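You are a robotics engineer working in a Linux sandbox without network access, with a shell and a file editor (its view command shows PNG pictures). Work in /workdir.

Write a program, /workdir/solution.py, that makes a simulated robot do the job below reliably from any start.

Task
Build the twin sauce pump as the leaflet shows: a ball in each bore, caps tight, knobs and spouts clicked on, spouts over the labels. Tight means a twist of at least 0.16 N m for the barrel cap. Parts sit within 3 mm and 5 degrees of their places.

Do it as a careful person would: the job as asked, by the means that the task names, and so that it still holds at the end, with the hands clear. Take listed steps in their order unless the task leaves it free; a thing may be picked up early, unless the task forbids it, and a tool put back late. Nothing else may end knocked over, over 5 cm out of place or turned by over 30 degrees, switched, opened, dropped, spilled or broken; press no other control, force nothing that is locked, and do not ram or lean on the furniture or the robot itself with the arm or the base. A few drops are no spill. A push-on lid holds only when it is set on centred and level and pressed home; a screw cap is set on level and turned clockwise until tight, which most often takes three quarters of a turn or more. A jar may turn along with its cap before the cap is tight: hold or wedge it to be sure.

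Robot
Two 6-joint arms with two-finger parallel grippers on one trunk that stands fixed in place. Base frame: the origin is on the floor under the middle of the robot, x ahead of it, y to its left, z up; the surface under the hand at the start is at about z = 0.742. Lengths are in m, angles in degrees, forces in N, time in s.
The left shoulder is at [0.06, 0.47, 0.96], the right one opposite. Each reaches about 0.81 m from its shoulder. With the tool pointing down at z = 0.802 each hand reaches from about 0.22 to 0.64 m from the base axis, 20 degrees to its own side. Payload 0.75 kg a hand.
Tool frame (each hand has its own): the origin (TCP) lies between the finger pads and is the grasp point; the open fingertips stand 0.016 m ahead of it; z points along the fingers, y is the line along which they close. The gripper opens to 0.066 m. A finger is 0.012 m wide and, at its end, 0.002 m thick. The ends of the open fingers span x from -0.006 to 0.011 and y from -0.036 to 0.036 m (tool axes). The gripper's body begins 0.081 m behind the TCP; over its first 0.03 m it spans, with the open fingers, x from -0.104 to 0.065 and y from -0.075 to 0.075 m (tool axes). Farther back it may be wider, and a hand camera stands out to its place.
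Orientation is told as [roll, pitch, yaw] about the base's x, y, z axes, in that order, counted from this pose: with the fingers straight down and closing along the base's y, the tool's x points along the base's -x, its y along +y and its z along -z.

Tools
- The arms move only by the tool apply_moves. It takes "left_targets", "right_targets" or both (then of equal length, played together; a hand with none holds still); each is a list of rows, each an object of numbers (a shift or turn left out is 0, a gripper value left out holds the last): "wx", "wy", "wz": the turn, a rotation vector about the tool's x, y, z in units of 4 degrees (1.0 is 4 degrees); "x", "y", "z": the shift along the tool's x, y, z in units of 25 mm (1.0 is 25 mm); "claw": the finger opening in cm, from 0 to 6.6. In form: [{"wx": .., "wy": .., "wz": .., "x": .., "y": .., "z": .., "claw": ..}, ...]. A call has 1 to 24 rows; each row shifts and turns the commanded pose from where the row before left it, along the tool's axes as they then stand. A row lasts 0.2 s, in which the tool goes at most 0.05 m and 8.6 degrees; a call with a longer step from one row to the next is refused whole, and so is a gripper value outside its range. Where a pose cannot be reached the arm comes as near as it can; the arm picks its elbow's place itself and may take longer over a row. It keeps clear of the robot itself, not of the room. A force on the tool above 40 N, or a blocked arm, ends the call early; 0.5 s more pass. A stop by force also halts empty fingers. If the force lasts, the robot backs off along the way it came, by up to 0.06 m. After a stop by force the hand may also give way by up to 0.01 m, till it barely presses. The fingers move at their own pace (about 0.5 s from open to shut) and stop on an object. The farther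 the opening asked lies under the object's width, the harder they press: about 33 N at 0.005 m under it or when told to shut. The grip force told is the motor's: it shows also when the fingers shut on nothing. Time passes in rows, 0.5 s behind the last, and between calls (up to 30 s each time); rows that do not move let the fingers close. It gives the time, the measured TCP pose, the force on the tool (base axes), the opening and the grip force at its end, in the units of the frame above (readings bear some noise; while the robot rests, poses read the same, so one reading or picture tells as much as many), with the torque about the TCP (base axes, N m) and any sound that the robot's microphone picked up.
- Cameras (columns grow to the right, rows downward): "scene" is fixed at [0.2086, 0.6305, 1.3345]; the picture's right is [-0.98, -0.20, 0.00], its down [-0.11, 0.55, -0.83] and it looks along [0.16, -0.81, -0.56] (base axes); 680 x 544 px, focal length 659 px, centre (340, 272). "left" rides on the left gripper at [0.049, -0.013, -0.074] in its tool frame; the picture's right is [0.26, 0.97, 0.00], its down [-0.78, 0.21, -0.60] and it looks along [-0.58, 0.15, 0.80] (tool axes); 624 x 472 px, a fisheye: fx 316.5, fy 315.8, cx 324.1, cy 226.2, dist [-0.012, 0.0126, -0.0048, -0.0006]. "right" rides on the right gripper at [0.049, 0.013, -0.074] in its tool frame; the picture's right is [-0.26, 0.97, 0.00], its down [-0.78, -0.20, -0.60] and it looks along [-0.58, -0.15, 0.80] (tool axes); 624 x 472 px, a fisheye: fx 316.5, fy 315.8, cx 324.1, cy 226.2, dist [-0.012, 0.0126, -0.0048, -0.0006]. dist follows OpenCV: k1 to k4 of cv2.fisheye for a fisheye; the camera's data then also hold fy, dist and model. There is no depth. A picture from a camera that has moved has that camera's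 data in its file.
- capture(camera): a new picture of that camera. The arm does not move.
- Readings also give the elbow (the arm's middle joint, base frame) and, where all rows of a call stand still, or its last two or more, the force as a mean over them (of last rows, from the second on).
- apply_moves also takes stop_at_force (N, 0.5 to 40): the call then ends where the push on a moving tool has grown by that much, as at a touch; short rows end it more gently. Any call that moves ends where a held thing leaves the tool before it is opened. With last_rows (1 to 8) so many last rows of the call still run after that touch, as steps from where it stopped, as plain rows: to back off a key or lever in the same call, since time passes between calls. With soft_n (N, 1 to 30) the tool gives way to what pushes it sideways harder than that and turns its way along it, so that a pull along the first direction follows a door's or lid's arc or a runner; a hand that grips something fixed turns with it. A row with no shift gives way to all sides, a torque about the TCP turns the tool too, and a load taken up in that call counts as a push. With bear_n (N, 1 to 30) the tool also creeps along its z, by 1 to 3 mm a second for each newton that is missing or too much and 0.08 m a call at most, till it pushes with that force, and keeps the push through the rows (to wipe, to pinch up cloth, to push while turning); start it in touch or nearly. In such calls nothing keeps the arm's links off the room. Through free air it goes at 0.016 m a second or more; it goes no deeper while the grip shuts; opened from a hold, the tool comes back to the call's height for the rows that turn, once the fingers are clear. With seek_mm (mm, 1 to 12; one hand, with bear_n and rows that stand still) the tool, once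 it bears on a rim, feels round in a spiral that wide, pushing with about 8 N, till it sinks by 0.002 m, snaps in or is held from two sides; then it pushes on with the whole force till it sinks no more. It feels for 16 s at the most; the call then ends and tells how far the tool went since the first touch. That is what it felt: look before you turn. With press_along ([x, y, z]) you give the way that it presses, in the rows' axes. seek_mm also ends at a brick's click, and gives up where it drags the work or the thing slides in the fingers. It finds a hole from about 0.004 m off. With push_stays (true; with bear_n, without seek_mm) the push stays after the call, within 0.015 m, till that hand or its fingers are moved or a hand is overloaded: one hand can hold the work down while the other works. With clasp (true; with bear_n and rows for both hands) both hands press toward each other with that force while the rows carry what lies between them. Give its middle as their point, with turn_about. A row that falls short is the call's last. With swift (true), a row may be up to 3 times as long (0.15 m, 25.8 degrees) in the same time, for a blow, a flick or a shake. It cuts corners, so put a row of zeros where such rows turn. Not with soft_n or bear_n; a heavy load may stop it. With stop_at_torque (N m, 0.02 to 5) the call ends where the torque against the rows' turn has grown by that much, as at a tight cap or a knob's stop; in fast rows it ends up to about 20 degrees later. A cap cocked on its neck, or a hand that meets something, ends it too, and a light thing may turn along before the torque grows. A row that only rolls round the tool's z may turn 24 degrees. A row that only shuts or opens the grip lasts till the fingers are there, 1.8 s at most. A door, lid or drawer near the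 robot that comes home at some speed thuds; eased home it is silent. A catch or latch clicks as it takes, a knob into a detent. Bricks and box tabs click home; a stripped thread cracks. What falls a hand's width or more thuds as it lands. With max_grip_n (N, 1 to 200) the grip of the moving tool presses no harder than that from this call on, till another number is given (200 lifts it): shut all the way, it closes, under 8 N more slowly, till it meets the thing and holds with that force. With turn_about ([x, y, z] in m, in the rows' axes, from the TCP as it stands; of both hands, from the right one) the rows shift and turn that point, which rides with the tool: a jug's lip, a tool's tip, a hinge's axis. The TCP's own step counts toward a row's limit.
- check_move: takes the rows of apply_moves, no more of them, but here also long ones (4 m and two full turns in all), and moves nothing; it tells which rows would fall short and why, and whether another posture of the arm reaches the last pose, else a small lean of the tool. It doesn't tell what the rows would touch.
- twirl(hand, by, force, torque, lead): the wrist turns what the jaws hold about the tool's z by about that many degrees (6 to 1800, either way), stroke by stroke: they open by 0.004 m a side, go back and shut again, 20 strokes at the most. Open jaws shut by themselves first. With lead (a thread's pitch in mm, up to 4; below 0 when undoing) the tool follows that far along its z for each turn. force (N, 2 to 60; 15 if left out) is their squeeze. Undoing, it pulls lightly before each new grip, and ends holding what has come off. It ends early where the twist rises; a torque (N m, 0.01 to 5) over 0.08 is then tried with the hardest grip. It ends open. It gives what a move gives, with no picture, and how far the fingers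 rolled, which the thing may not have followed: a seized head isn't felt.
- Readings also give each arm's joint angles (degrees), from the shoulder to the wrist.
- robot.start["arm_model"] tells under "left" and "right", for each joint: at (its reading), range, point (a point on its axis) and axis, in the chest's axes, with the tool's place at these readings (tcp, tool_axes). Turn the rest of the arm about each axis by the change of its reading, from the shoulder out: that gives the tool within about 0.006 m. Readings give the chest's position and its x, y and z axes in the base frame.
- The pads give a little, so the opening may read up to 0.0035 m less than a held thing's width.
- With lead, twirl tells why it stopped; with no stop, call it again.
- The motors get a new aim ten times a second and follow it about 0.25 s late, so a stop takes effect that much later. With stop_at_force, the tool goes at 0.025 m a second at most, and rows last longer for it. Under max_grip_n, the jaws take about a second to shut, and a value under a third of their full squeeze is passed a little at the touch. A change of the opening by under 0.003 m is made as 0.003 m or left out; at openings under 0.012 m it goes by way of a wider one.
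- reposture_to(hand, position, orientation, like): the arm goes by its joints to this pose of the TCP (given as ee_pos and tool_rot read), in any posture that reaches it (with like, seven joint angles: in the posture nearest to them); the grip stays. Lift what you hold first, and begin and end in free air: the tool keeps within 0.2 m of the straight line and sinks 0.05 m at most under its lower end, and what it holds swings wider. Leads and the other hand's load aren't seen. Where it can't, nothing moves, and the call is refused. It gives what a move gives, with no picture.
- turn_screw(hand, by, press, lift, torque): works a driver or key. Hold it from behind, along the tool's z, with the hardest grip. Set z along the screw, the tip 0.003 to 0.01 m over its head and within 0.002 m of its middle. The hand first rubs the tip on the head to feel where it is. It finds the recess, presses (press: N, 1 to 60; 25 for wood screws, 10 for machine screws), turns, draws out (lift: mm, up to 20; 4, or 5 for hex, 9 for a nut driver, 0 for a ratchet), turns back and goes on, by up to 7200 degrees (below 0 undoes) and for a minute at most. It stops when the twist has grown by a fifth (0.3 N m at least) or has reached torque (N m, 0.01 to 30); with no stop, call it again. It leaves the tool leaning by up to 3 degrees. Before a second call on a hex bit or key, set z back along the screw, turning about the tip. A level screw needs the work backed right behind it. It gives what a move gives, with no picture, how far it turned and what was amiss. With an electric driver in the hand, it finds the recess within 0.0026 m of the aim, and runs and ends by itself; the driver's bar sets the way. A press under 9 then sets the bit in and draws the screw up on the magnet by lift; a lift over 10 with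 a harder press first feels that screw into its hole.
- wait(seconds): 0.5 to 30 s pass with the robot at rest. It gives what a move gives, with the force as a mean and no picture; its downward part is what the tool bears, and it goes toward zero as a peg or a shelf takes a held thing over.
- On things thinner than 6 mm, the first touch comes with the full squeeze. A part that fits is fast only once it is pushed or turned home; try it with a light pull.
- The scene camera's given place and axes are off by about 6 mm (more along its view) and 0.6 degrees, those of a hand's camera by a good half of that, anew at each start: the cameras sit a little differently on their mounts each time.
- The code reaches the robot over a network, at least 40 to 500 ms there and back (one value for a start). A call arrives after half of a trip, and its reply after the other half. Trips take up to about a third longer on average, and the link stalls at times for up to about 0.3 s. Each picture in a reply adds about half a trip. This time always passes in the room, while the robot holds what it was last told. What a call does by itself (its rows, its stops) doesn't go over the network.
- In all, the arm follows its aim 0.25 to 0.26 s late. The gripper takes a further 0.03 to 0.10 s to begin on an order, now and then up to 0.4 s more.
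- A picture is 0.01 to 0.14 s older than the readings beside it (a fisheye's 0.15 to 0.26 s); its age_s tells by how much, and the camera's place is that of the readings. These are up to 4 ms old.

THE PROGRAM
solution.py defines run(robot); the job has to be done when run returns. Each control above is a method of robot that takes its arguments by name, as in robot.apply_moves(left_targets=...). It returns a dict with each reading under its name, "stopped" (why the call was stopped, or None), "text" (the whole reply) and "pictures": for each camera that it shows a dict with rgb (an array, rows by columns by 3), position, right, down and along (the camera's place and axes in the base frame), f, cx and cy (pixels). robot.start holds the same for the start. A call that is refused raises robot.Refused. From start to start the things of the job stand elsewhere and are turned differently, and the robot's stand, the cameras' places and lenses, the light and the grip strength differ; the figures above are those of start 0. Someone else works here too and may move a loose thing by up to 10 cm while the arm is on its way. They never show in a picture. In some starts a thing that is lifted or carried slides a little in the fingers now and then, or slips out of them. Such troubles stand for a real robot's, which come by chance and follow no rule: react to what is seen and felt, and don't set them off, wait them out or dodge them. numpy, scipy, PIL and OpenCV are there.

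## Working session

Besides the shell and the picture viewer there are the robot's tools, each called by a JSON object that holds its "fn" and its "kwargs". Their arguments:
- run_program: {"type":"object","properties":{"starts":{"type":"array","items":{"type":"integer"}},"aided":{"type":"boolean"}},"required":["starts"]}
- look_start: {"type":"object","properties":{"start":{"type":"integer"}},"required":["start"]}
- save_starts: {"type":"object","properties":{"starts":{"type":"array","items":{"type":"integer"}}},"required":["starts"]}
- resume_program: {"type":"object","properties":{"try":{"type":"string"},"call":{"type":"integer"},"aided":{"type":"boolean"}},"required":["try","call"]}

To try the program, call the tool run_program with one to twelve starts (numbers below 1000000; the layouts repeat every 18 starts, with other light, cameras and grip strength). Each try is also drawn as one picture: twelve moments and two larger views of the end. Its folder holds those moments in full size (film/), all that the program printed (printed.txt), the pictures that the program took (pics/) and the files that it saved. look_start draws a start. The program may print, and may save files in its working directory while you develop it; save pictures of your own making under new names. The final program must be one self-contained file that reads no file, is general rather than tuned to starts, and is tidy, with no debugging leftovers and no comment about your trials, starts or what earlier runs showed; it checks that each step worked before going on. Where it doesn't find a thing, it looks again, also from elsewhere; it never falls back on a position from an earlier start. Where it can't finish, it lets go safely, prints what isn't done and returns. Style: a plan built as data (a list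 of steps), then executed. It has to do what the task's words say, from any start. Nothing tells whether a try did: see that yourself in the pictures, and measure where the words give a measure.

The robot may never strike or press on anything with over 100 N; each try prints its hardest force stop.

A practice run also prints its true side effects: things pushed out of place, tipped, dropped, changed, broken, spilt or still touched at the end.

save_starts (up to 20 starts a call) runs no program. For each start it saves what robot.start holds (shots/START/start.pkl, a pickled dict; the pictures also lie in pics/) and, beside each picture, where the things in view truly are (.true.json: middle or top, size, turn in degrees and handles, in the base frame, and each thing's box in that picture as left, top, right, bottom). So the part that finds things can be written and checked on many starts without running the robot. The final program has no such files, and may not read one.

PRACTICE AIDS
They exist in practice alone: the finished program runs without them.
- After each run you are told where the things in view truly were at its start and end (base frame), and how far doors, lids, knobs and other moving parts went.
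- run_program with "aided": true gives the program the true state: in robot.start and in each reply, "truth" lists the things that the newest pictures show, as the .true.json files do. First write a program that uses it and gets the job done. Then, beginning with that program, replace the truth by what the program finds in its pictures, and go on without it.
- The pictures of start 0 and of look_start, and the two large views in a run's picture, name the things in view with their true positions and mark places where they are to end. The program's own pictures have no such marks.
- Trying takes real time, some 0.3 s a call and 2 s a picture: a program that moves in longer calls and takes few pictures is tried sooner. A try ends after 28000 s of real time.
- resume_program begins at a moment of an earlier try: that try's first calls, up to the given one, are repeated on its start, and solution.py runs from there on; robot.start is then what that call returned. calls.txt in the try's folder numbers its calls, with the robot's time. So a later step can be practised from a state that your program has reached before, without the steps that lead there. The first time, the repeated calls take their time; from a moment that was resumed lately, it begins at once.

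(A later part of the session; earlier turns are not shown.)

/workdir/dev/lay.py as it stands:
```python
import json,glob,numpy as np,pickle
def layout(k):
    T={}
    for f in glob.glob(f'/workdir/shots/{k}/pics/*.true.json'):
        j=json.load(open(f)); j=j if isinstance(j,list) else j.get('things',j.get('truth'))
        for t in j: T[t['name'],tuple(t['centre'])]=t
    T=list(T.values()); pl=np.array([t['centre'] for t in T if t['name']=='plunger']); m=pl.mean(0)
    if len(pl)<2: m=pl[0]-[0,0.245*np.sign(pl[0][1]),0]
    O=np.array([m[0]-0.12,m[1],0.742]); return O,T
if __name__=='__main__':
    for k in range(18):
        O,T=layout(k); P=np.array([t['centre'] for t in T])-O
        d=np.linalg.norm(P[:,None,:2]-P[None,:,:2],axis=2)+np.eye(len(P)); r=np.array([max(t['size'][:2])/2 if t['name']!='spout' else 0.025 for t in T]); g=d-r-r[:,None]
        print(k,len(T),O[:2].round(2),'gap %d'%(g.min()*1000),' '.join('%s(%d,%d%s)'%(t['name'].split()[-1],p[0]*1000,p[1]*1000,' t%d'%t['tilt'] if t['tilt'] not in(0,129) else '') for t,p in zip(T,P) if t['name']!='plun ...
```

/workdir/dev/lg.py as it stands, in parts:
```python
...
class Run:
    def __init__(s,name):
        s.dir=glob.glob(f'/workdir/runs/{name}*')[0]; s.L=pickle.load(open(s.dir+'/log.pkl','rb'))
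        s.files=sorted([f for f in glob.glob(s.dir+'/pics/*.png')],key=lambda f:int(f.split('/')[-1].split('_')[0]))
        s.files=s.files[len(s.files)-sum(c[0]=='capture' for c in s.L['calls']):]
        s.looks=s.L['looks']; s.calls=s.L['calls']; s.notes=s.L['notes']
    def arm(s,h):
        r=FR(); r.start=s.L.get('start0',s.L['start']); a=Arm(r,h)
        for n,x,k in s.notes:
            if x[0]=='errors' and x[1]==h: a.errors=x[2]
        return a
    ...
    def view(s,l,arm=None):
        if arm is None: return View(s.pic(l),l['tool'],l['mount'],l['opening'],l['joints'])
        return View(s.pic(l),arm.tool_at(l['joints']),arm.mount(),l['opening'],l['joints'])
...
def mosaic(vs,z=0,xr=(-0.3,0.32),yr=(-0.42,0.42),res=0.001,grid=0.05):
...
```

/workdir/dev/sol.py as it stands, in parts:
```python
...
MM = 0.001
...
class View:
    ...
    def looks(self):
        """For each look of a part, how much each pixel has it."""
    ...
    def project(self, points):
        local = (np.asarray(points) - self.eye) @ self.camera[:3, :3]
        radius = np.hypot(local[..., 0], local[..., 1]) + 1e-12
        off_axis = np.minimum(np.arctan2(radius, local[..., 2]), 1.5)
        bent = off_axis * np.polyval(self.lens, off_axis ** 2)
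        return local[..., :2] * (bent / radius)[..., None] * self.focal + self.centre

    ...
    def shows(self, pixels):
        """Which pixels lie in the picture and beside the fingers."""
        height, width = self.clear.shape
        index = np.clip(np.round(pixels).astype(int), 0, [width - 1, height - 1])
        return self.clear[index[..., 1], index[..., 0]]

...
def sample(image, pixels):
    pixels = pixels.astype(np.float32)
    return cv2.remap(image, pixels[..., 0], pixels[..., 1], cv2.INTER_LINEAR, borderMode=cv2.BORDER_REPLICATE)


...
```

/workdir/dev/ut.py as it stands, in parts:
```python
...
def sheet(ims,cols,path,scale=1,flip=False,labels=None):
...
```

{"fn": "run_program", "kwargs": {"starts": [1,2,4,6,7,8,9,12,13,14,15,16], "aided": true}}

```text
start 1: the program ran to its end; ended at 117 s after 65 calls; force stops 0; side effects: none; picture: runs/027_start1/film.png
truly, at the start (base frame, m): valve ball middle [0.433, 0.308, 0.749], turned 163.0 degrees; valve ball middle [0.495, 0.086, 0.749], turned -60.0 degrees; plunger middle [0.52, 0.255, 0.815], turned 90.0 degrees; return spring middle [0.381, 0.155, 0.76], turned -91.0 degrees; portion collar middle [0.62, 0.273, 0.748], turned -95.0 degrees; valve ball middle [0.495, -0.036, 0.749], turned 85.0 degrees; valve ball middle [0.404, -0.232, 0.749], turned -165.0 degrees; plunger middle [0.52, -0.235, 0.815], turned 90.0 degrees; return spring middle [0.558, -0.059, 0.76], turned 27.0 degrees; portion collar middle [0.426, -0.176, 0.748], turned 151.0 degrees; barrel cap middle [0.337, 0.221, 0.75], turned 5.0 degrees; plunger knob middle [0.258, 0.115, 0.754], turned 116.0 degrees; spout middle [0.289, -0.048, 0.754], turned 28.0 degrees; barrel cap middle [0.611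, -0.283, 0.75], turned 138.0 degrees; plunger knob middle [0.314, -0.144, 0.754], turned 180.0 degrees; spout middle [0.257, -0.217, 0.754], turned 180.0 degrees
truly, at the end (base frame, m): valve ball middle [0.433, 0.308, 0.749], turned 163.0 degrees; valve ball middle [0.495, 0.086, 0.749], turned -60.0 degrees; plunger middle [0.52, 0.255, 0.815], turned 90.0 degrees; return spring middle [0.381, 0.155, 0.76], turned -91.0 degrees; portion collar middle [0.62, 0.273, 0.748], turned -95.0 degrees; valve ball middle [0.495, -0.036, 0.749], turned 85.0 degrees; valve ball middle [0.404, -0.232, 0.749], turned -165.0 degrees; plunger middle [0.52, -0.235, 0.815], turned 90.0 degrees; return spring middle [0.558, -0.059, 0.76], turned 27.0 degrees; portion collar middle [0.426, -0.176, 0.748], turned 151.0 degrees; barrel cap middle [0.337, 0.221, 0.75], turned 5.0 degrees; plunger knob middle [0.258, 0.115, 0.754], turned 116.0 degrees; spout middle [0.289, -0.048, 0.754], turned 28.0 degrees; barrel cap middle [0.611, -0.283, 0.75], turned 138.0 degrees; plunger knob middle [0.314, -0.144, 0.754], turned 180.0 degrees; spout middle [0.257, -0.217, 0.754], turned 180.0 degrees
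11 11 0.75 0.80 17

start 2: the program ran to its end; ended at 134 s after 65 calls; force stops 0; side effects: none; picture: runs/027_start2/film.png
truly, at the start (base frame, m): valve ball middle [0.383, 0.358, 0.749], turned -102.0 degrees; valve ball middle [0.321, 0.172, 0.749], turned -111.0 degrees; plunger middle [0.52, 0.305, 0.815], turned 90.0 degrees; return spring middle [0.531, 0.004, 0.76], turned -128.0 degrees; portion collar middle [0.338, -0.078, 0.748], turned 122.0 degrees; valve ball middle [0.356, -0.069, 0.749], turned 75.0 degrees; valve ball middle [0.281, -0.184, 0.749], turned 179.0 degrees; plunger middle [0.52, -0.185, 0.815], turned 90.0 degrees; return spring middle [0.503, 0.061, 0.76], turned -19.0 degrees; portion collar middle [0.449, -0.07, 0.748], turned 79.0 degrees; barrel cap middle [0.605, 0.315, 0.75], turned 7.0 degrees; plunger knob middle [0.308, 0.099, 0.754], turned -172.0 degrees; spout middle [0.248, 0.176, 0.754], turned 90.0 degrees; barrel cap middle [0.312, 0.267, 0.75], turned 138.0 degrees; plunger knob middle [0.285, 0.024, 0.754], turned 154.0 degrees; spout middle [0.252, -0.053, 0.754], turned 36.0 degrees
truly, at the end (base frame, m): valve ball middle [0.383, 0.358, 0.749], turned -102.0 degrees; valve ball middle [0.321, 0.172, 0.749], turned -111.0 degrees; plunger middle [0.52, 0.305, 0.815], turned 90.0 degrees; return spring middle [0.531, 0.004, 0.76], turned -128.0 degrees; portion collar middle [0.338, -0.078, 0.748], turned 122.0 degrees; valve ball middle [0.356, -0.069, 0.749], turned 75.0 degrees; valve ball middle [0.281, -0.184, 0.749], turned 179.0 degrees; plunger middle [0.52, -0.185, 0.815], turned 90.0 degrees; return spring middle [0.503, 0.061, 0.76], turned -19.0 degrees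; portion collar middle [0.449, -0.07, 0.748], turned 79.0 degrees; barrel cap middle [0.605, 0.315, 0.75], turned 7.0 degrees; plunger knob middle [0.308, 0.099, 0.754], turned -172.0 degrees; barrel cap middle [0.312, 0.267, 0.75], turned 138.0 degrees; plunger knob middle [0.285, 0.024, 0.754], turned 154.0 degrees; spout middle [0.252, -0.053, 0.754], turned 36.0 degrees; juice beaker middle [0.285, -0.388, 0.778], turned 90.0 degrees
11 11 0.70 0.74 16

start 4: the program ran to its end; ended at 116 s after 65 calls; force stops 0; side effects: none; picture: runs/027_start4/film.png
truly, at the start (base frame, m): valve ball middle [0.548, -0.121, 0.749], turned -162.0 degrees; valve ball middle [0.298, 0.164, 0.749], turned -81.0 degrees; plunger middle [0.52, 0.205, 0.815], turned 90.0 degrees; return spring middle [0.408, 0.104, 0.76], turned 115.0 degrees; portion collar middle [0.209, -0.062, 0.747], turned 149.0 degrees; valve ball middle [0.449, -0.16, 0.749], turned -120.0 degrees; valve ball middle [0.363, -0.321, 0.749], turned -160.0 degrees; plunger middle [0.52, -0.285, 0.815], turned 90.0 degrees; return spring middle [0.309, -0.259, 0.76], turned -97.0 degrees; portion collar middle [0.397, -0.268, 0.748], turned -46.0 degrees; barrel cap middle [0.246, 0.116, 0.75], turned -174.0 degrees; plunger knob middle [0.292, -0.093, 0.754], turned -155.0 degrees; spout middle [0.26, 0.023, 0.754], turned 165.0 degrees; barrel cap middle [0.257, -0.191, 0.75], turned -71.0 degrees; plunger knob middle [0.586, -0.318, 0.754], turned 44.0 degrees; spout middle [0.36, -0.191, 0.754], turned 24.0 degrees
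truly, at the end (base frame, m): valve ball middle [0.548, -0.121, 0.749], turned -162.0 degrees; valve ball middle [0.298, 0.164, 0.749], turned -81.0 degrees; plunger middle [0.52, 0.205, 0.815], turned 90.0 degrees; return spring middle [0.408, 0.104, 0.76], turned 115.0 degrees; portion collar middle [0.209, -0.062, 0.747], turned 149.0 degrees; valve ball middle [0.449, -0.16, 0.749], turned -120.0 degrees; valve ball middle [0.363, -0.321, 0.749], turned -160.0 degrees; plunger middle [0.52, -0.285, 0.815], turned 90.0 degrees; return spring middle [0.309, -0.259, 0.76], turned -97.0 degrees; portion collar middle [0.397, -0.268, 0.748], turned -46.0 degrees; barrel cap middle [0.246, 0.116, 0.75], turned -174.0 degrees; plunger knob middle [0.292, -0.093, 0.754], turned -155.0 degrees; spout middle [0.26, 0.023, 0.754], turned 165.0 degrees; barrel cap middle [0.257, -0.191, 0.75], turned -71.0 degrees; plunger knob middle [0.586, -0.318, 0.754], turned 44.0 degrees; spout middle [0.36, -0.191, 0.754], turned 24.0 degrees
8 11 0.57 0.68 18

start 6: the program ran to its end; ended at 128 s after 65 calls; force stops 0; side effects: none; picture: runs/027_start6/film.png
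truly, at the start (base frame, m): valve ball middle [0.482, 0.356, 0.749], turned 96.0 degrees; valve ball middle [0.436, 0.286, 0.749], turned -123.0 degrees; plunger middle [0.57, 0.305, 0.815], turned 90.0 degrees; return spring middle [0.405, 0.216, 0.76], turned -1.0 degrees; portion collar middle [0.358, 0.218, 0.748], turned 86.0 degrees; valve ball middle [0.584, -0.055, 0.749], turned 29.0 degrees; valve ball middle [0.398, -0.124, 0.749], turned 152.0 degrees; plunger middle [0.57, -0.185, 0.815], turned 90.0 degrees; return spring middle [0.512, 0.191, 0.76], turned 165.0 degrees; portion collar middle [0.453, -0.129, 0.748], turned -108.0 degrees; barrel cap middle [0.337, -0.042, 0.75], turned -47.0 degrees; plunger knob middle [0.548, 0.126, 0.754], turned -65.0 degrees; spout middle [0.311, 0.122, 0.754], turned -32.0 degrees; barrel cap middle [0.553, 0.026, 0.75], turned -174.0 degrees; plunger knob middle [0.373, -0.238, 0.754], turned 176.0 degrees; spout middle [0.325, -0.138, 0.754], turned -158.0 degrees
truly, at the end (base frame, m): valve ball middle [0.482, 0.356, 0.749], turned 96.0 degrees; valve ball middle [0.436, 0.286, 0.749], turned -123.0 degrees; plunger middle [0.57, 0.305, 0.815], turned 90.0 degrees; return spring middle [0.405, 0.216, 0.76], turned -1.0 degrees; portion collar middle [0.358, 0.218, 0.748], turned 86.0 degrees; valve ball middle [0.584, -0.055, 0.749], turned 29.0 degrees; valve ball middle [0.398, -0.124, 0.749], turned 152.0 degrees; plunger middle [0.57, -0.185, 0.815], turned 90.0 degrees; return spring middle [0.512, 0.191, 0.76], turned 165.0 degrees; portion collar middle [0.453, -0.129, 0.748], turned -108.0 degrees; barrel cap middle [0.337, -0.042, 0.75], turned -47.0 degrees; plunger knob middle [0.548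, 0.126, 0.754], turned -65.0 degrees; spout middle [0.311, 0.122, 0.754], turned -32.0 degrees; barrel cap middle [0.553, 0.026, 0.75], turned -174.0 degrees; plunger knob middle [0.373, -0.238, 0.754], turned 176.0 degrees; spout middle [0.325, -0.138, 0.754], turned -158.0 degrees
11 11 0.74 0.72 16

start 7: the program ran to its end; ended at 120 s after 65 calls; force stops 0; side effects: none; picture: runs/027_start7/film.png
truly, at the start (base frame, m): valve ball middle [0.399, 0.032, 0.749], turned -77.0 degrees; valve ball middle [0.585, -0.029, 0.749], turned 1.0 degrees; plunger middle [0.57, 0.155, 0.815], turned 90.0 degrees; return spring middle [0.51, 0.049, 0.76], turned -25.0 degrees; portion collar middle [0.423, 0.19, 0.748], turned -5.0 degrees; valve ball middle [0.617, -0.075, 0.749], turned -162.0 degrees; valve ball middle [0.32, -0.301, 0.749], turned 137.0 degrees; plunger middle [0.57, -0.335, 0.815], turned 90.0 degrees; return spring middle [0.403, -0.231, 0.76], turned 117.0 degrees; portion collar middle [0.287, -0.111, 0.748], turned 96.0 degrees; barrel cap middle [0.332, 0.067, 0.75], turned -175.0 degrees; plunger knob middle [0.341, -0.163, 0.754], turned -124.0 degrees; spout middle [0.263, 0.026, 0.752], turned -6.0 degrees; barrel cap middle [0.685, -0.384, 0.75], turned -122.0 degrees; plunger knob middle [0.449, -0.298, 0.754], turned -140.0 degrees; spout middle [0.557, -0.144, 0.754], turned 104.0 degrees
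truly, at the end (base frame, m): valve ball middle [0.399, 0.032, 0.749], turned -77.0 degrees; valve ball middle [0.585, -0.029, 0.749], turned 1.0 degrees; plunger middle [0.57, 0.155, 0.815], turned 90.0 degrees; return spring middle [0.51, 0.049, 0.76], turned -25.0 degrees; portion collar middle [0.423, 0.19, 0.748], turned -5.0 degrees; valve ball middle [0.617, -0.075, 0.749], turned -162.0 degrees; valve ball middle [0.32, -0.301, 0.749], turned 137.0 degrees; plunger middle [0.57, -0.335, 0.815], turned 90.0 degrees; return spring middle [0.403, -0.231, 0.76], turned 117.0 degrees; portion collar middle [0.287, -0.111, 0.748], turned 96.0 degrees; barrel cap middle [0.332, 0.067, 0.75], turned -175.0 degrees; plunger knob middle [0.341, -0.163, 0.754], turned -124.0 degrees; spout middle [0.263, 0.026, 0.752], turned -6.0 degrees; barrel cap middle [0.685, -0.384, 0.75], turned -122.0 degrees; plunger knob middle [0.449, -0.298, 0.754], turned -140.0 degrees; spout middle [0.557, -0.144, 0.754], turned 104.0 degrees
11 11 0.42 0.69 16

start 8: the program ran to its end; ended at 130 s after 63 calls; force stops 0; side effects: none; picture: runs/027_start8/film.png
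truly, at the start (base frame, m): valve ball middle [0.25, 0.15, 0.747], turned -84.0 degrees; valve ball middle [0.518, 0.36, 0.749], turned -112.0 degrees; plunger middle [0.57, 0.355, 0.815], turned 90.0 degrees; return spring middle [0.559, 0.134, 0.76], turned -65.0 degrees; portion collar middle [0.369, 0.267, 0.748], turned -19.0 degrees; valve ball middle [0.546, 0.086, 0.749], turned -112.0 degrees; valve ball middle [0.39, -0.168, 0.749], turned -18.0 degrees; plunger middle [0.57, -0.135, 0.815], turned 90.0 degrees; return spring middle [0.607, 0.164, 0.76], turned 36.0 degrees; portion collar middle [0.448, -0.062, 0.748], turned 147.0 degrees; barrel cap middle [0.394, 0.336, 0.75], turned 109.0 degrees; plunger knob middle [0.283, 0.388, 0.754], turned -110.0 degrees; spout middle [0.32, 0.178, 0.754], turned -176.0 degrees; barrel cap middle [0.371, -0.047, 0.75], turned -30.0 degrees; plunger knob middle [0.335, -0.144, 0.754], turned -79.0 degrees; spout middle [0.513, -0.102, 0.754], turned -161.0 degrees
truly, at the end (base frame, m): valve ball middle [0.25, 0.15, 0.747], turned -84.0 degrees; valve ball middle [0.518, 0.36, 0.749], turned -112.0 degrees; plunger middle [0.57, 0.355, 0.815], turned 90.0 degrees; return spring middle [0.559, 0.134, 0.76], turned -65.0 degrees; portion collar middle [0.369, 0.267, 0.748], turned -19.0 degrees; valve ball middle [0.546, 0.086, 0.749], turned -112.0 degrees; valve ball middle [0.39, -0.168, 0.749], turned -18.0 degrees; plunger middle [0.57, -0.135, 0.815], turned 90.0 degrees; return spring middle [0.607, 0.164, 0.76], turned 36.0 degrees; portion collar middle [0.448, -0.062, 0.748], turned 147.0 degrees; barrel cap middle [0.394, 0.336, 0.75], turned 109.0 degrees; plunger knob middle [0.283, 0.388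, 0.754], turned -110.0 degrees; spout middle [0.32, 0.178, 0.754], turned -176.0 degrees; barrel cap middle [0.371, -0.047, 0.75], turned -30.0 degrees; plunger knob middle [0.335, -0.144, 0.754], turned -79.0 degrees; spout middle [0.513, -0.102, 0.754], turned -161.0 degrees
11 10 0.81 0.74 16

start 9: the program ran to its end; ended at 131 s after 65 calls; force stops 0; side effects: none; picture: runs/027_start9/film.png
truly, at the start (base frame, m): valve ball middle [0.268, 0.403, 0.749], turned -36.0 degrees; valve ball middle [0.407, 0.308, 0.749], turned 68.0 degrees; plunger middle [0.52, 0.355, 0.815], turned 90.0 degrees; return spring middle [0.44, 0.397, 0.76], turned -36.0 degrees; portion collar middle [0.361, 0.322, 0.748], turned -176.0 degrees; valve ball middle [0.235, 0.06, 0.749], turned -125.0 degrees; valve ball middle [0.27, 0.058, 0.749], turned 75.0 degrees; plunger middle [0.52, -0.135, 0.815], turned 90.0 degrees; return spring middle [0.555, 0.023, 0.76], turned -122.0 degrees; portion collar middle [0.264, 0.109, 0.748], turned -21.0 degrees; barrel cap middle [0.52, 0.162, 0.75], turned -118.0 degrees; plunger knob middle [0.386, -0.035, 0.754], turned -28.0 degrees; spout middle [0.284, 0.334, 0.754], turned -105.0 degrees; barrel cap middle [0.29, 0.23, 0.75], turned -92.0 degrees; plunger knob middle [0.317, -0.115, 0.754], turned -68.0 degrees; spout middle [0.276, -0.017, 0.754], turned 89.0 degrees
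truly, at the end (base frame, m): valve ball middle [0.268, 0.403, 0.749], turned -36.0 degrees; valve ball middle [0.407, 0.308, 0.749], turned 68.0 degrees; plunger middle [0.52, 0.355, 0.815], turned 90.0 degrees; return spring middle [0.44, 0.397, 0.76], turned -36.0 degrees; portion collar middle [0.361, 0.322, 0.748], turned -176.0 degrees; valve ball middle [0.235, 0.06, 0.749], turned -125.0 degrees; valve ball middle [0.27, 0.058, 0.749], turned 75.0 degrees; plunger middle [0.52, -0.135, 0.815], turned 90.0 degrees; return spring middle [0.555, 0.023, 0.76], turned -122.0 degrees; portion collar middle [0.264, 0.109, 0.748], turned -21.0 degrees; barrel cap middle [0.52, 0.162, 0.75], turned -118.0 degrees; plunger knob middle [0.386, -0.035, 0.754], turned -28.0 degrees; spout middle [0.284, 0.334, 0.754], turned -105.0 degrees; barrel cap middle [0.29, 0.23, 0.75], turned -92.0 degrees; plunger knob middle [0.317, -0.115, 0.754], turned -68.0 degrees; spout middle [0.276, -0.017, 0.754], turned 89.0 degrees
11 11 0.75 0.77 16

start 12: the program ran to its end; ended at 132 s after 63 calls; force stops 0; side effects: none; picture: runs/027_start12/film.png
truly, at the start (base frame, m): valve ball middle [0.525, -0.014, 0.749], turned -156.0 degrees; valve ball middle [0.321, 0.15, 0.749], turned -17.0 degrees; plunger middle [0.57, 0.355, 0.815], turned 90.0 degrees; return spring middle [0.439, -0.018, 0.76], turned -93.0 degrees; portion collar middle [0.44, 0.29, 0.748], turned -160.0 degrees; valve ball middle [0.291, -0.017, 0.749], turned 19.0 degrees; valve ball middle [0.252, -0.001, 0.747], turned 138.0 degrees; plunger middle [0.57, -0.135, 0.815], turned 90.0 degrees; return spring middle [0.482, -0.141, 0.76], turned -27.0 degrees;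 portion collar middle [0.534, -0.191, 0.748], turned -62.0 degrees; barrel cap middle [0.305, 0.065, 0.75], turned 111.0 degrees; plunger knob middle [0.368, 0.343, 0.754], turned 176.0 degrees; spout middle [0.343, 0.278, 0.754], turned 118.0 degrees; barrel cap middle [0.338, -0.136, 0.75], turned 77.0 degrees; plunger knob middle [0.472, -0.194, 0.754], turned -154.0 degrees; spout middle [0.367, -0.045, 0.754], turned -64.0 degrees
truly, at the end (base frame, m): valve ball middle [0.525, -0.014, 0.749], turned -156.0 degrees; valve ball middle [0.321, 0.15, 0.749], turned -17.0 degrees; plunger middle [0.57, 0.355, 0.815], turned 90.0 degrees; return spring middle [0.439, -0.018, 0.76], turned -93.0 degrees; portion collar middle [0.44, 0.29, 0.748], turned -160.0 degrees; valve ball middle [0.291, -0.017, 0.749], turned 19.0 degrees; valve ball middle [0.252, -0.001, 0.747], turned 138.0 degrees; plunger middle [0.57, -0.135, 0.815], turned 90.0 degrees; return spring middle [0.482, -0.141, 0.76], turned -27.0 degrees; portion collar middle [0.534, -0.191, 0.748], turned -62.0 degrees; barrel cap middle [0.305, 0.065, 0.75], turned 111.0 degrees; plunger knob middle [0.368, 0.343, 0.754], turned 176.0 degrees; barrel cap middle [0.338, -0.136, 0.75], turned 77.0 degrees; plunger knob middle [0.472, -0.194, 0.754], turned -154.0 degrees; spout middle [0.367, -0.045, 0.754], turned -64.0 degrees; juice beaker middle [0.335, -0.338, 0.778], turned 90.0 degrees
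11 10 0.65 0.75 16

start 13: the program ran to its end; ended at 129 s after 65 calls; force stops 0; side effects: none; picture: runs/027_start13/film.png
truly, at the start (base frame, m): valve ball middle [0.483, 0.308, 0.749], turned -10.0 degrees; valve ball middle [0.228, 0.317, 0.749], turned 59.0 degrees; plunger middle [0.52, 0.305, 0.815], turned 90.0 degrees; return spring middle [0.576, 0.321, 0.76], turned 111.0 degrees; portion collar middle [0.54, 0.134, 0.748], turned 152.0 degrees; valve ball middle [0.413, -0.059, 0.749], turned 84.0 degrees; valve ball middle [0.319, -0.004, 0.749], turned -103.0 degrees; plunger middle [0.52, -0.185, 0.815], turned 90.0 degrees; return spring middle [0.586, -0.221, 0.76], turned -3.0 degrees; portion collar middle [0.436, -0.246, 0.747], turned -68.0 degrees; barrel cap middle [0.512, 0.068, 0.75], turned -74.0 degrees; plunger knob middle [0.43, 0.204, 0.754], turned -87.0 degrees; spout middle [0.519, -0.028, 0.754], turned -110.0 degrees; barrel cap middle [0.421, -0.128, 0.75], turned -101.0 degrees; plunger knob middle [0.32, -0.125, 0.754], turned -115.0 degrees; spout middle [0.261, 0.071, 0.754], turned 64.0 degrees
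truly, at the end (base frame, m): valve ball middle [0.483, 0.308, 0.749], turned -10.0 degrees; valve ball middle [0.228, 0.317, 0.749], turned 59.0 degrees; plunger middle [0.52, 0.305, 0.815], turned 90.0 degrees; return spring middle [0.576, 0.321, 0.76], turned 111.0 degrees; portion collar middle [0.54, 0.134, 0.748], turned 152.0 degrees; valve ball middle [0.413, -0.059, 0.749], turned 84.0 degrees; valve ball middle [0.319, -0.004, 0.749], turned -103.0 degrees; plunger middle [0.52, -0.185, 0.815], turned 90.0 degrees; return spring middle [0.586, -0.221, 0.76], turned -3.0 degrees; portion collar middle [0.436, -0.246, 0.747], turned -68.0 degrees; barrel cap middle [0.512, 0.068, 0.75], turned -74.0 degrees; plunger knob middle [0.43, 0.204, 0.754], turned -87.0 degrees; spout middle [0.519, -0.028, 0.754], turned -110.0 degrees; barrel cap middle [0.421, -0.128, 0.75], turned -101.0 degrees; plunger knob middle [0.32, -0.125, 0.754], turned -115.0 degrees; spout middle [0.261, 0.071, 0.754], turned 64.0 degrees
11 11 0.75 0.81 16

start 14: the program ran to its end; ended at 120 s after 65 calls; force stops 0; side effects: none; picture: runs/027_start14/film.png
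truly, at the start (base frame, m): valve ball middle [0.542, -0.028, 0.749], turned 39.0 degrees; valve ball middle [0.322, 0.048, 0.749], turned 139.0 degrees; plunger middle [0.52, 0.305, 0.815], turned 90.0 degrees; return spring middle [0.326, 0.258, 0.76], turned -55.0 degrees; portion collar middle [0.394, 0.323, 0.748], turned -140.0 degrees; valve ball middle [0.281, -0.069, 0.749], turned -49.0 degrees; valve ball middle [0.321, -0.057, 0.749], turned 15.0 degrees; plunger middle [0.52, -0.185, 0.815], turned 90.0 degrees; return spring middle [0.428, -0.065, 0.76], turned 5.0 degrees; portion collar middle [0.294, -0.113, 0.748], turned 175.0 degrees; barrel cap middle [0.419, 0.222, 0.75], turned -154.0 degrees; plunger knob middle [0.245, 0.177, 0.754], turned 69.0 degrees; spout middle [0.666, 0.288, 0.754], turned 59.0 degrees; barrel cap middle [0.513, 0.044, 0.75], turned -98.0 degrees; plunger knob middle [0.259, 0.0, 0.754], turned -45.0 degrees; spout middle [0.33, -0.197, 0.754], turned 96.0 degrees
truly, at the end (base frame, m): valve ball middle [0.542, -0.028, 0.749], turned 39.0 degrees; valve ball middle [0.322, 0.048, 0.749], turned 139.0 degrees; plunger middle [0.52, 0.305, 0.815], turned 90.0 degrees; return spring middle [0.326, 0.258, 0.76], turned -55.0 degrees; portion collar middle [0.394, 0.323, 0.748], turned -140.0 degrees; valve ball middle [0.281, -0.069, 0.749], turned -49.0 degrees; valve ball middle [0.321, -0.057, 0.749], turned 15.0 degrees; plunger middle [0.52, -0.185, 0.815], turned 90.0 degrees; return spring middle [0.428, -0.065, 0.76], turned 5.0 degrees; portion collar middle [0.294, -0.113, 0.748], turned 175.0 degrees; barrel cap middle [0.419, 0.222, 0.75], turned -154.0 degrees; plunger knob middle [0.245, 0.177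, 0.754], turned 69.0 degrees; spout middle [0.666, 0.288, 0.754], turned 59.0 degrees; barrel cap middle [0.513, 0.044, 0.75], turned -98.0 degrees; plunger knob middle [0.259, 0.0, 0.754], turned -45.0 degrees; spout middle [0.33, -0.197, 0.754], turned 96.0 degrees
11 11 0.70 0.74 16

start 15: the program ran to its end; ended at 120 s after 65 calls; force stops 0; side effects: none; picture: runs/027_start15/film.png
truly, at the start (base frame, m): valve ball middle [0.34, 0.101, 0.749], turned 35.0 degrees; valve ball middle [0.364, 0.293, 0.749], turned 50.0 degrees; plunger middle [0.57, 0.355, 0.815], turned 90.0 degrees; return spring middle [0.381, 0.226, 0.76], turned -168.0 degrees; portion collar middle [0.445, 0.298, 0.748], turned -29.0 degrees; valve ball middle [0.308, 0.009, 0.749], turned 166.0 degrees; valve ball middle [0.316, -0.037, 0.749], turned -6.0 degrees; plunger middle [0.57, -0.135, 0.815], turned 90.0 degrees; return spring middle [0.27, 0.032, 0.76], turned -33.0 degrees; portion collar middle [0.403, -0.201, 0.748], turned 50.0 degrees; barrel cap middle [0.481, -0.044, 0.75], turned -27.0 degrees; plunger knob middle [0.431, 0.391, 0.754], turned 170.0 degrees; spout middle [0.573, 0.196, 0.754], turned 64.0 degrees; barrel cap middle [0.28, 0.104, 0.75], turned 169.0 degrees; plunger knob middle [0.354, 0.154, 0.754], turned 11.0 degrees; spout middle [0.286, 0.214, 0.754], turned -103.0 degrees
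truly, at the end (base frame, m): valve ball middle [0.34, 0.101, 0.749], turned 35.0 degrees; valve ball middle [0.364, 0.293, 0.749], turned 50.0 degrees; plunger middle [0.57, 0.355, 0.815], turned 90.0 degrees; return spring middle [0.381, 0.226, 0.76], turned -168.0 degrees; portion collar middle [0.445, 0.298, 0.748], turned -29.0 degrees; valve ball middle [0.308, 0.009, 0.749], turned 166.0 degrees; valve ball middle [0.316, -0.037, 0.749], turned -6.0 degrees; plunger middle [0.57, -0.135, 0.815], turned 90.0 degrees; return spring middle [0.27, 0.032, 0.76], turned -33.0 degrees; portion collar middle [0.403, -0.201, 0.748], turned 50.0 degrees; barrel cap middle [0.481, -0.044, 0.75], turned -27.0 degrees; plunger knob middle [0.431, 0.391, 0.754], turned 170.0 degrees; spout middle [0.573, 0.196, 0.754], turned 64.0 degrees; barrel cap middle [0.28, 0.104, 0.75], turned 169.0 degrees; plunger knob middle [0.354, 0.154, 0.754], turned 11.0 degrees; spout middle [0.286, 0.214, 0.754], turned -103.0 degrees
11 11 0.73 0.85 16

start 16: the program ran to its end; ended at 119 s after 65 calls; force stops 0; side effects: none; picture: runs/027_start16/film.png
truly, at the start (base frame, m): valve ball middle [0.312, 0.206, 0.749], turned 10.0 degrees; valve ball middle [0.516, -0.086, 0.749], turned -26.0 degrees; plunger middle [0.52, 0.255, 0.815], turned 90.0 degrees; return spring middle [0.311, 0.271, 0.76], turned 23.0 degrees; portion collar middle [0.261, 0.284, 0.748], turned 18.0 degrees; valve ball middle [0.452, -0.157, 0.749], turned 11.0 degrees; valve ball middle [0.499, 0.098, 0.749], turned -71.0 degrees; plunger middle [0.52, -0.235, 0.815], turned 90.0 degrees; return spring middle [0.255, -0.274, 0.76], turned -83.0 degrees; portion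 collar middle [0.378, -0.126, 0.748], turned -119.0 degrees; barrel cap middle [0.292, -0.026, 0.75], turned -109.0 degrees; plunger knob middle [0.307, 0.093, 0.754], turned 99.0 degrees; spout middle [0.231, 0.047, 0.753], turned 154.0 degrees; barrel cap middle [0.321, -0.191, 0.75], turned -16.0 degrees; plunger knob middle [0.412, -0.246, 0.754], turned 39.0 degrees; spout middle [0.247, -0.133, 0.754], turned -45.0 degrees
truly, at the end (base frame, m): valve ball middle [0.312, 0.206, 0.749], turned 10.0 degrees; valve ball middle [0.516, -0.086, 0.749], turned -26.0 degrees; plunger middle [0.52, 0.255, 0.815], turned 90.0 degrees; return spring middle [0.311, 0.271, 0.76], turned 23.0 degrees; portion collar middle [0.261, 0.284, 0.748], turned 18.0 degrees; valve ball middle [0.452, -0.157, 0.749], turned 11.0 degrees; valve ball middle [0.499, 0.098, 0.749], turned -71.0 degrees; plunger middle [0.52, -0.235, 0.815], turned 90.0 degrees; return spring middle [0.255, -0.274, 0.76], turned -83.0 degrees; portion collar middle [0.378, -0.126, 0.748], turned -119.0 degrees; barrel cap middle [0.292, -0.026, 0.75], turned -109.0 degrees; plunger knob middle [0.307, 0.093, 0.754], turned 99.0 degrees; spout middle [0.231, 0.047, 0.753], turned 154.0 degrees; barrel cap middle [0.321, -0.191, 0.75], turned -16.0 degrees; plunger knob middle [0.412, -0.246, 0.754], turned 39.0 degrees; spout middle [0.247, -0.133, 0.754], turned -45.0 degrees
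11 11 0.32 0.74 16
```

```bash
cd /workdir; du -sh runs; df -h . | tail -1
```

```text
961M	runs
/dev/vda        252G  2.5G   79G   4% /
```

```bash
cd /workdir/dev && cat >> lg.py <<'E'
import lay
SURVEYS={**{k:'010_start%d'%k for k in(0,3,5)},**{k:'027_start%d'%k for k in(1,2,4,6,7,8,9,12,13,14,15,16)}}
def survey(k):
    name=SURVEYS[k]; R=Run(name+'/'); A={h:R.arm(h) for h in('left','right')}
    vs=[R.view(l,A[l['hand']]) for l in R.looks if l['tag']=='cal']; O,T=lay.layout(k)
    return R,A,vs,[(t['name'],np.array(t['centre'])-O,t) for t in T]
E
sed -i "s#glob.glob(f'/workdir/runs/{name}\*')\[0\]#sorted(glob.glob(f'/workdir/runs/{name}*' if name[-1]!='/' else f'/workdir/runs/{name[:-1]}'))[0]#" lg.py
cat > t33.py <<'E'
from lg import *
import sys
def plan_view(vs,look,z,cell=2*MM):
    xs=np.arange(0.32,-0.24,-cell); ys=np.arange(0.34,-0.34,-cell); P=np.stack(np.meshgrid(xs,ys,[z],indexing='ij'),-1)[:,:,0]
    S=0;W=1e-9
    for v in vs:
        px=v.project(P); d=np.linalg.norm(P-v.eye,axis=2); w=v.shows(px)*((v.eye[2]-z)/d)**2/d**3
        S=S+w*sample(v.looks[look],px); W=W+w
    return S/W
ims=[]
for k in map(int,sys.argv[1:]):
    R,A,vs,T=survey(k); t0=time.time()
    ims.append(mosaic(vs,0.005,(-0.24,0.32),(-0.34,0.34),0.002,1))
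    for look,z in(('light',0.014),('dark',0.016),('shiny',0.011)):
        m=plan_view(vs,look,z); im=cv2.cvtColor((np.clip(m,0,1)*255).astype(np.uint8),cv2.COLOR_GRAY2BGR)
        for n,c,t in T:
            if {'light':'spout','dark':'knob','shiny':'ball spring'}[look].count(n.split()[-1]): cv2.circle(im,(int((0.34-c[1])/0.002),int((0.32-c[0])/0.002)),16,(0,200,0),1)
        ims.append(im)
    print(time.time()-t0)
ut.sheet(ims,4,'/workdir/tmp/a.png',1.2)
E
python3 t33.py 4 7 14 16
```

```text
1.853868007659912
1.5008704662322998
1.5004754066467285
1.4156239032745361
```

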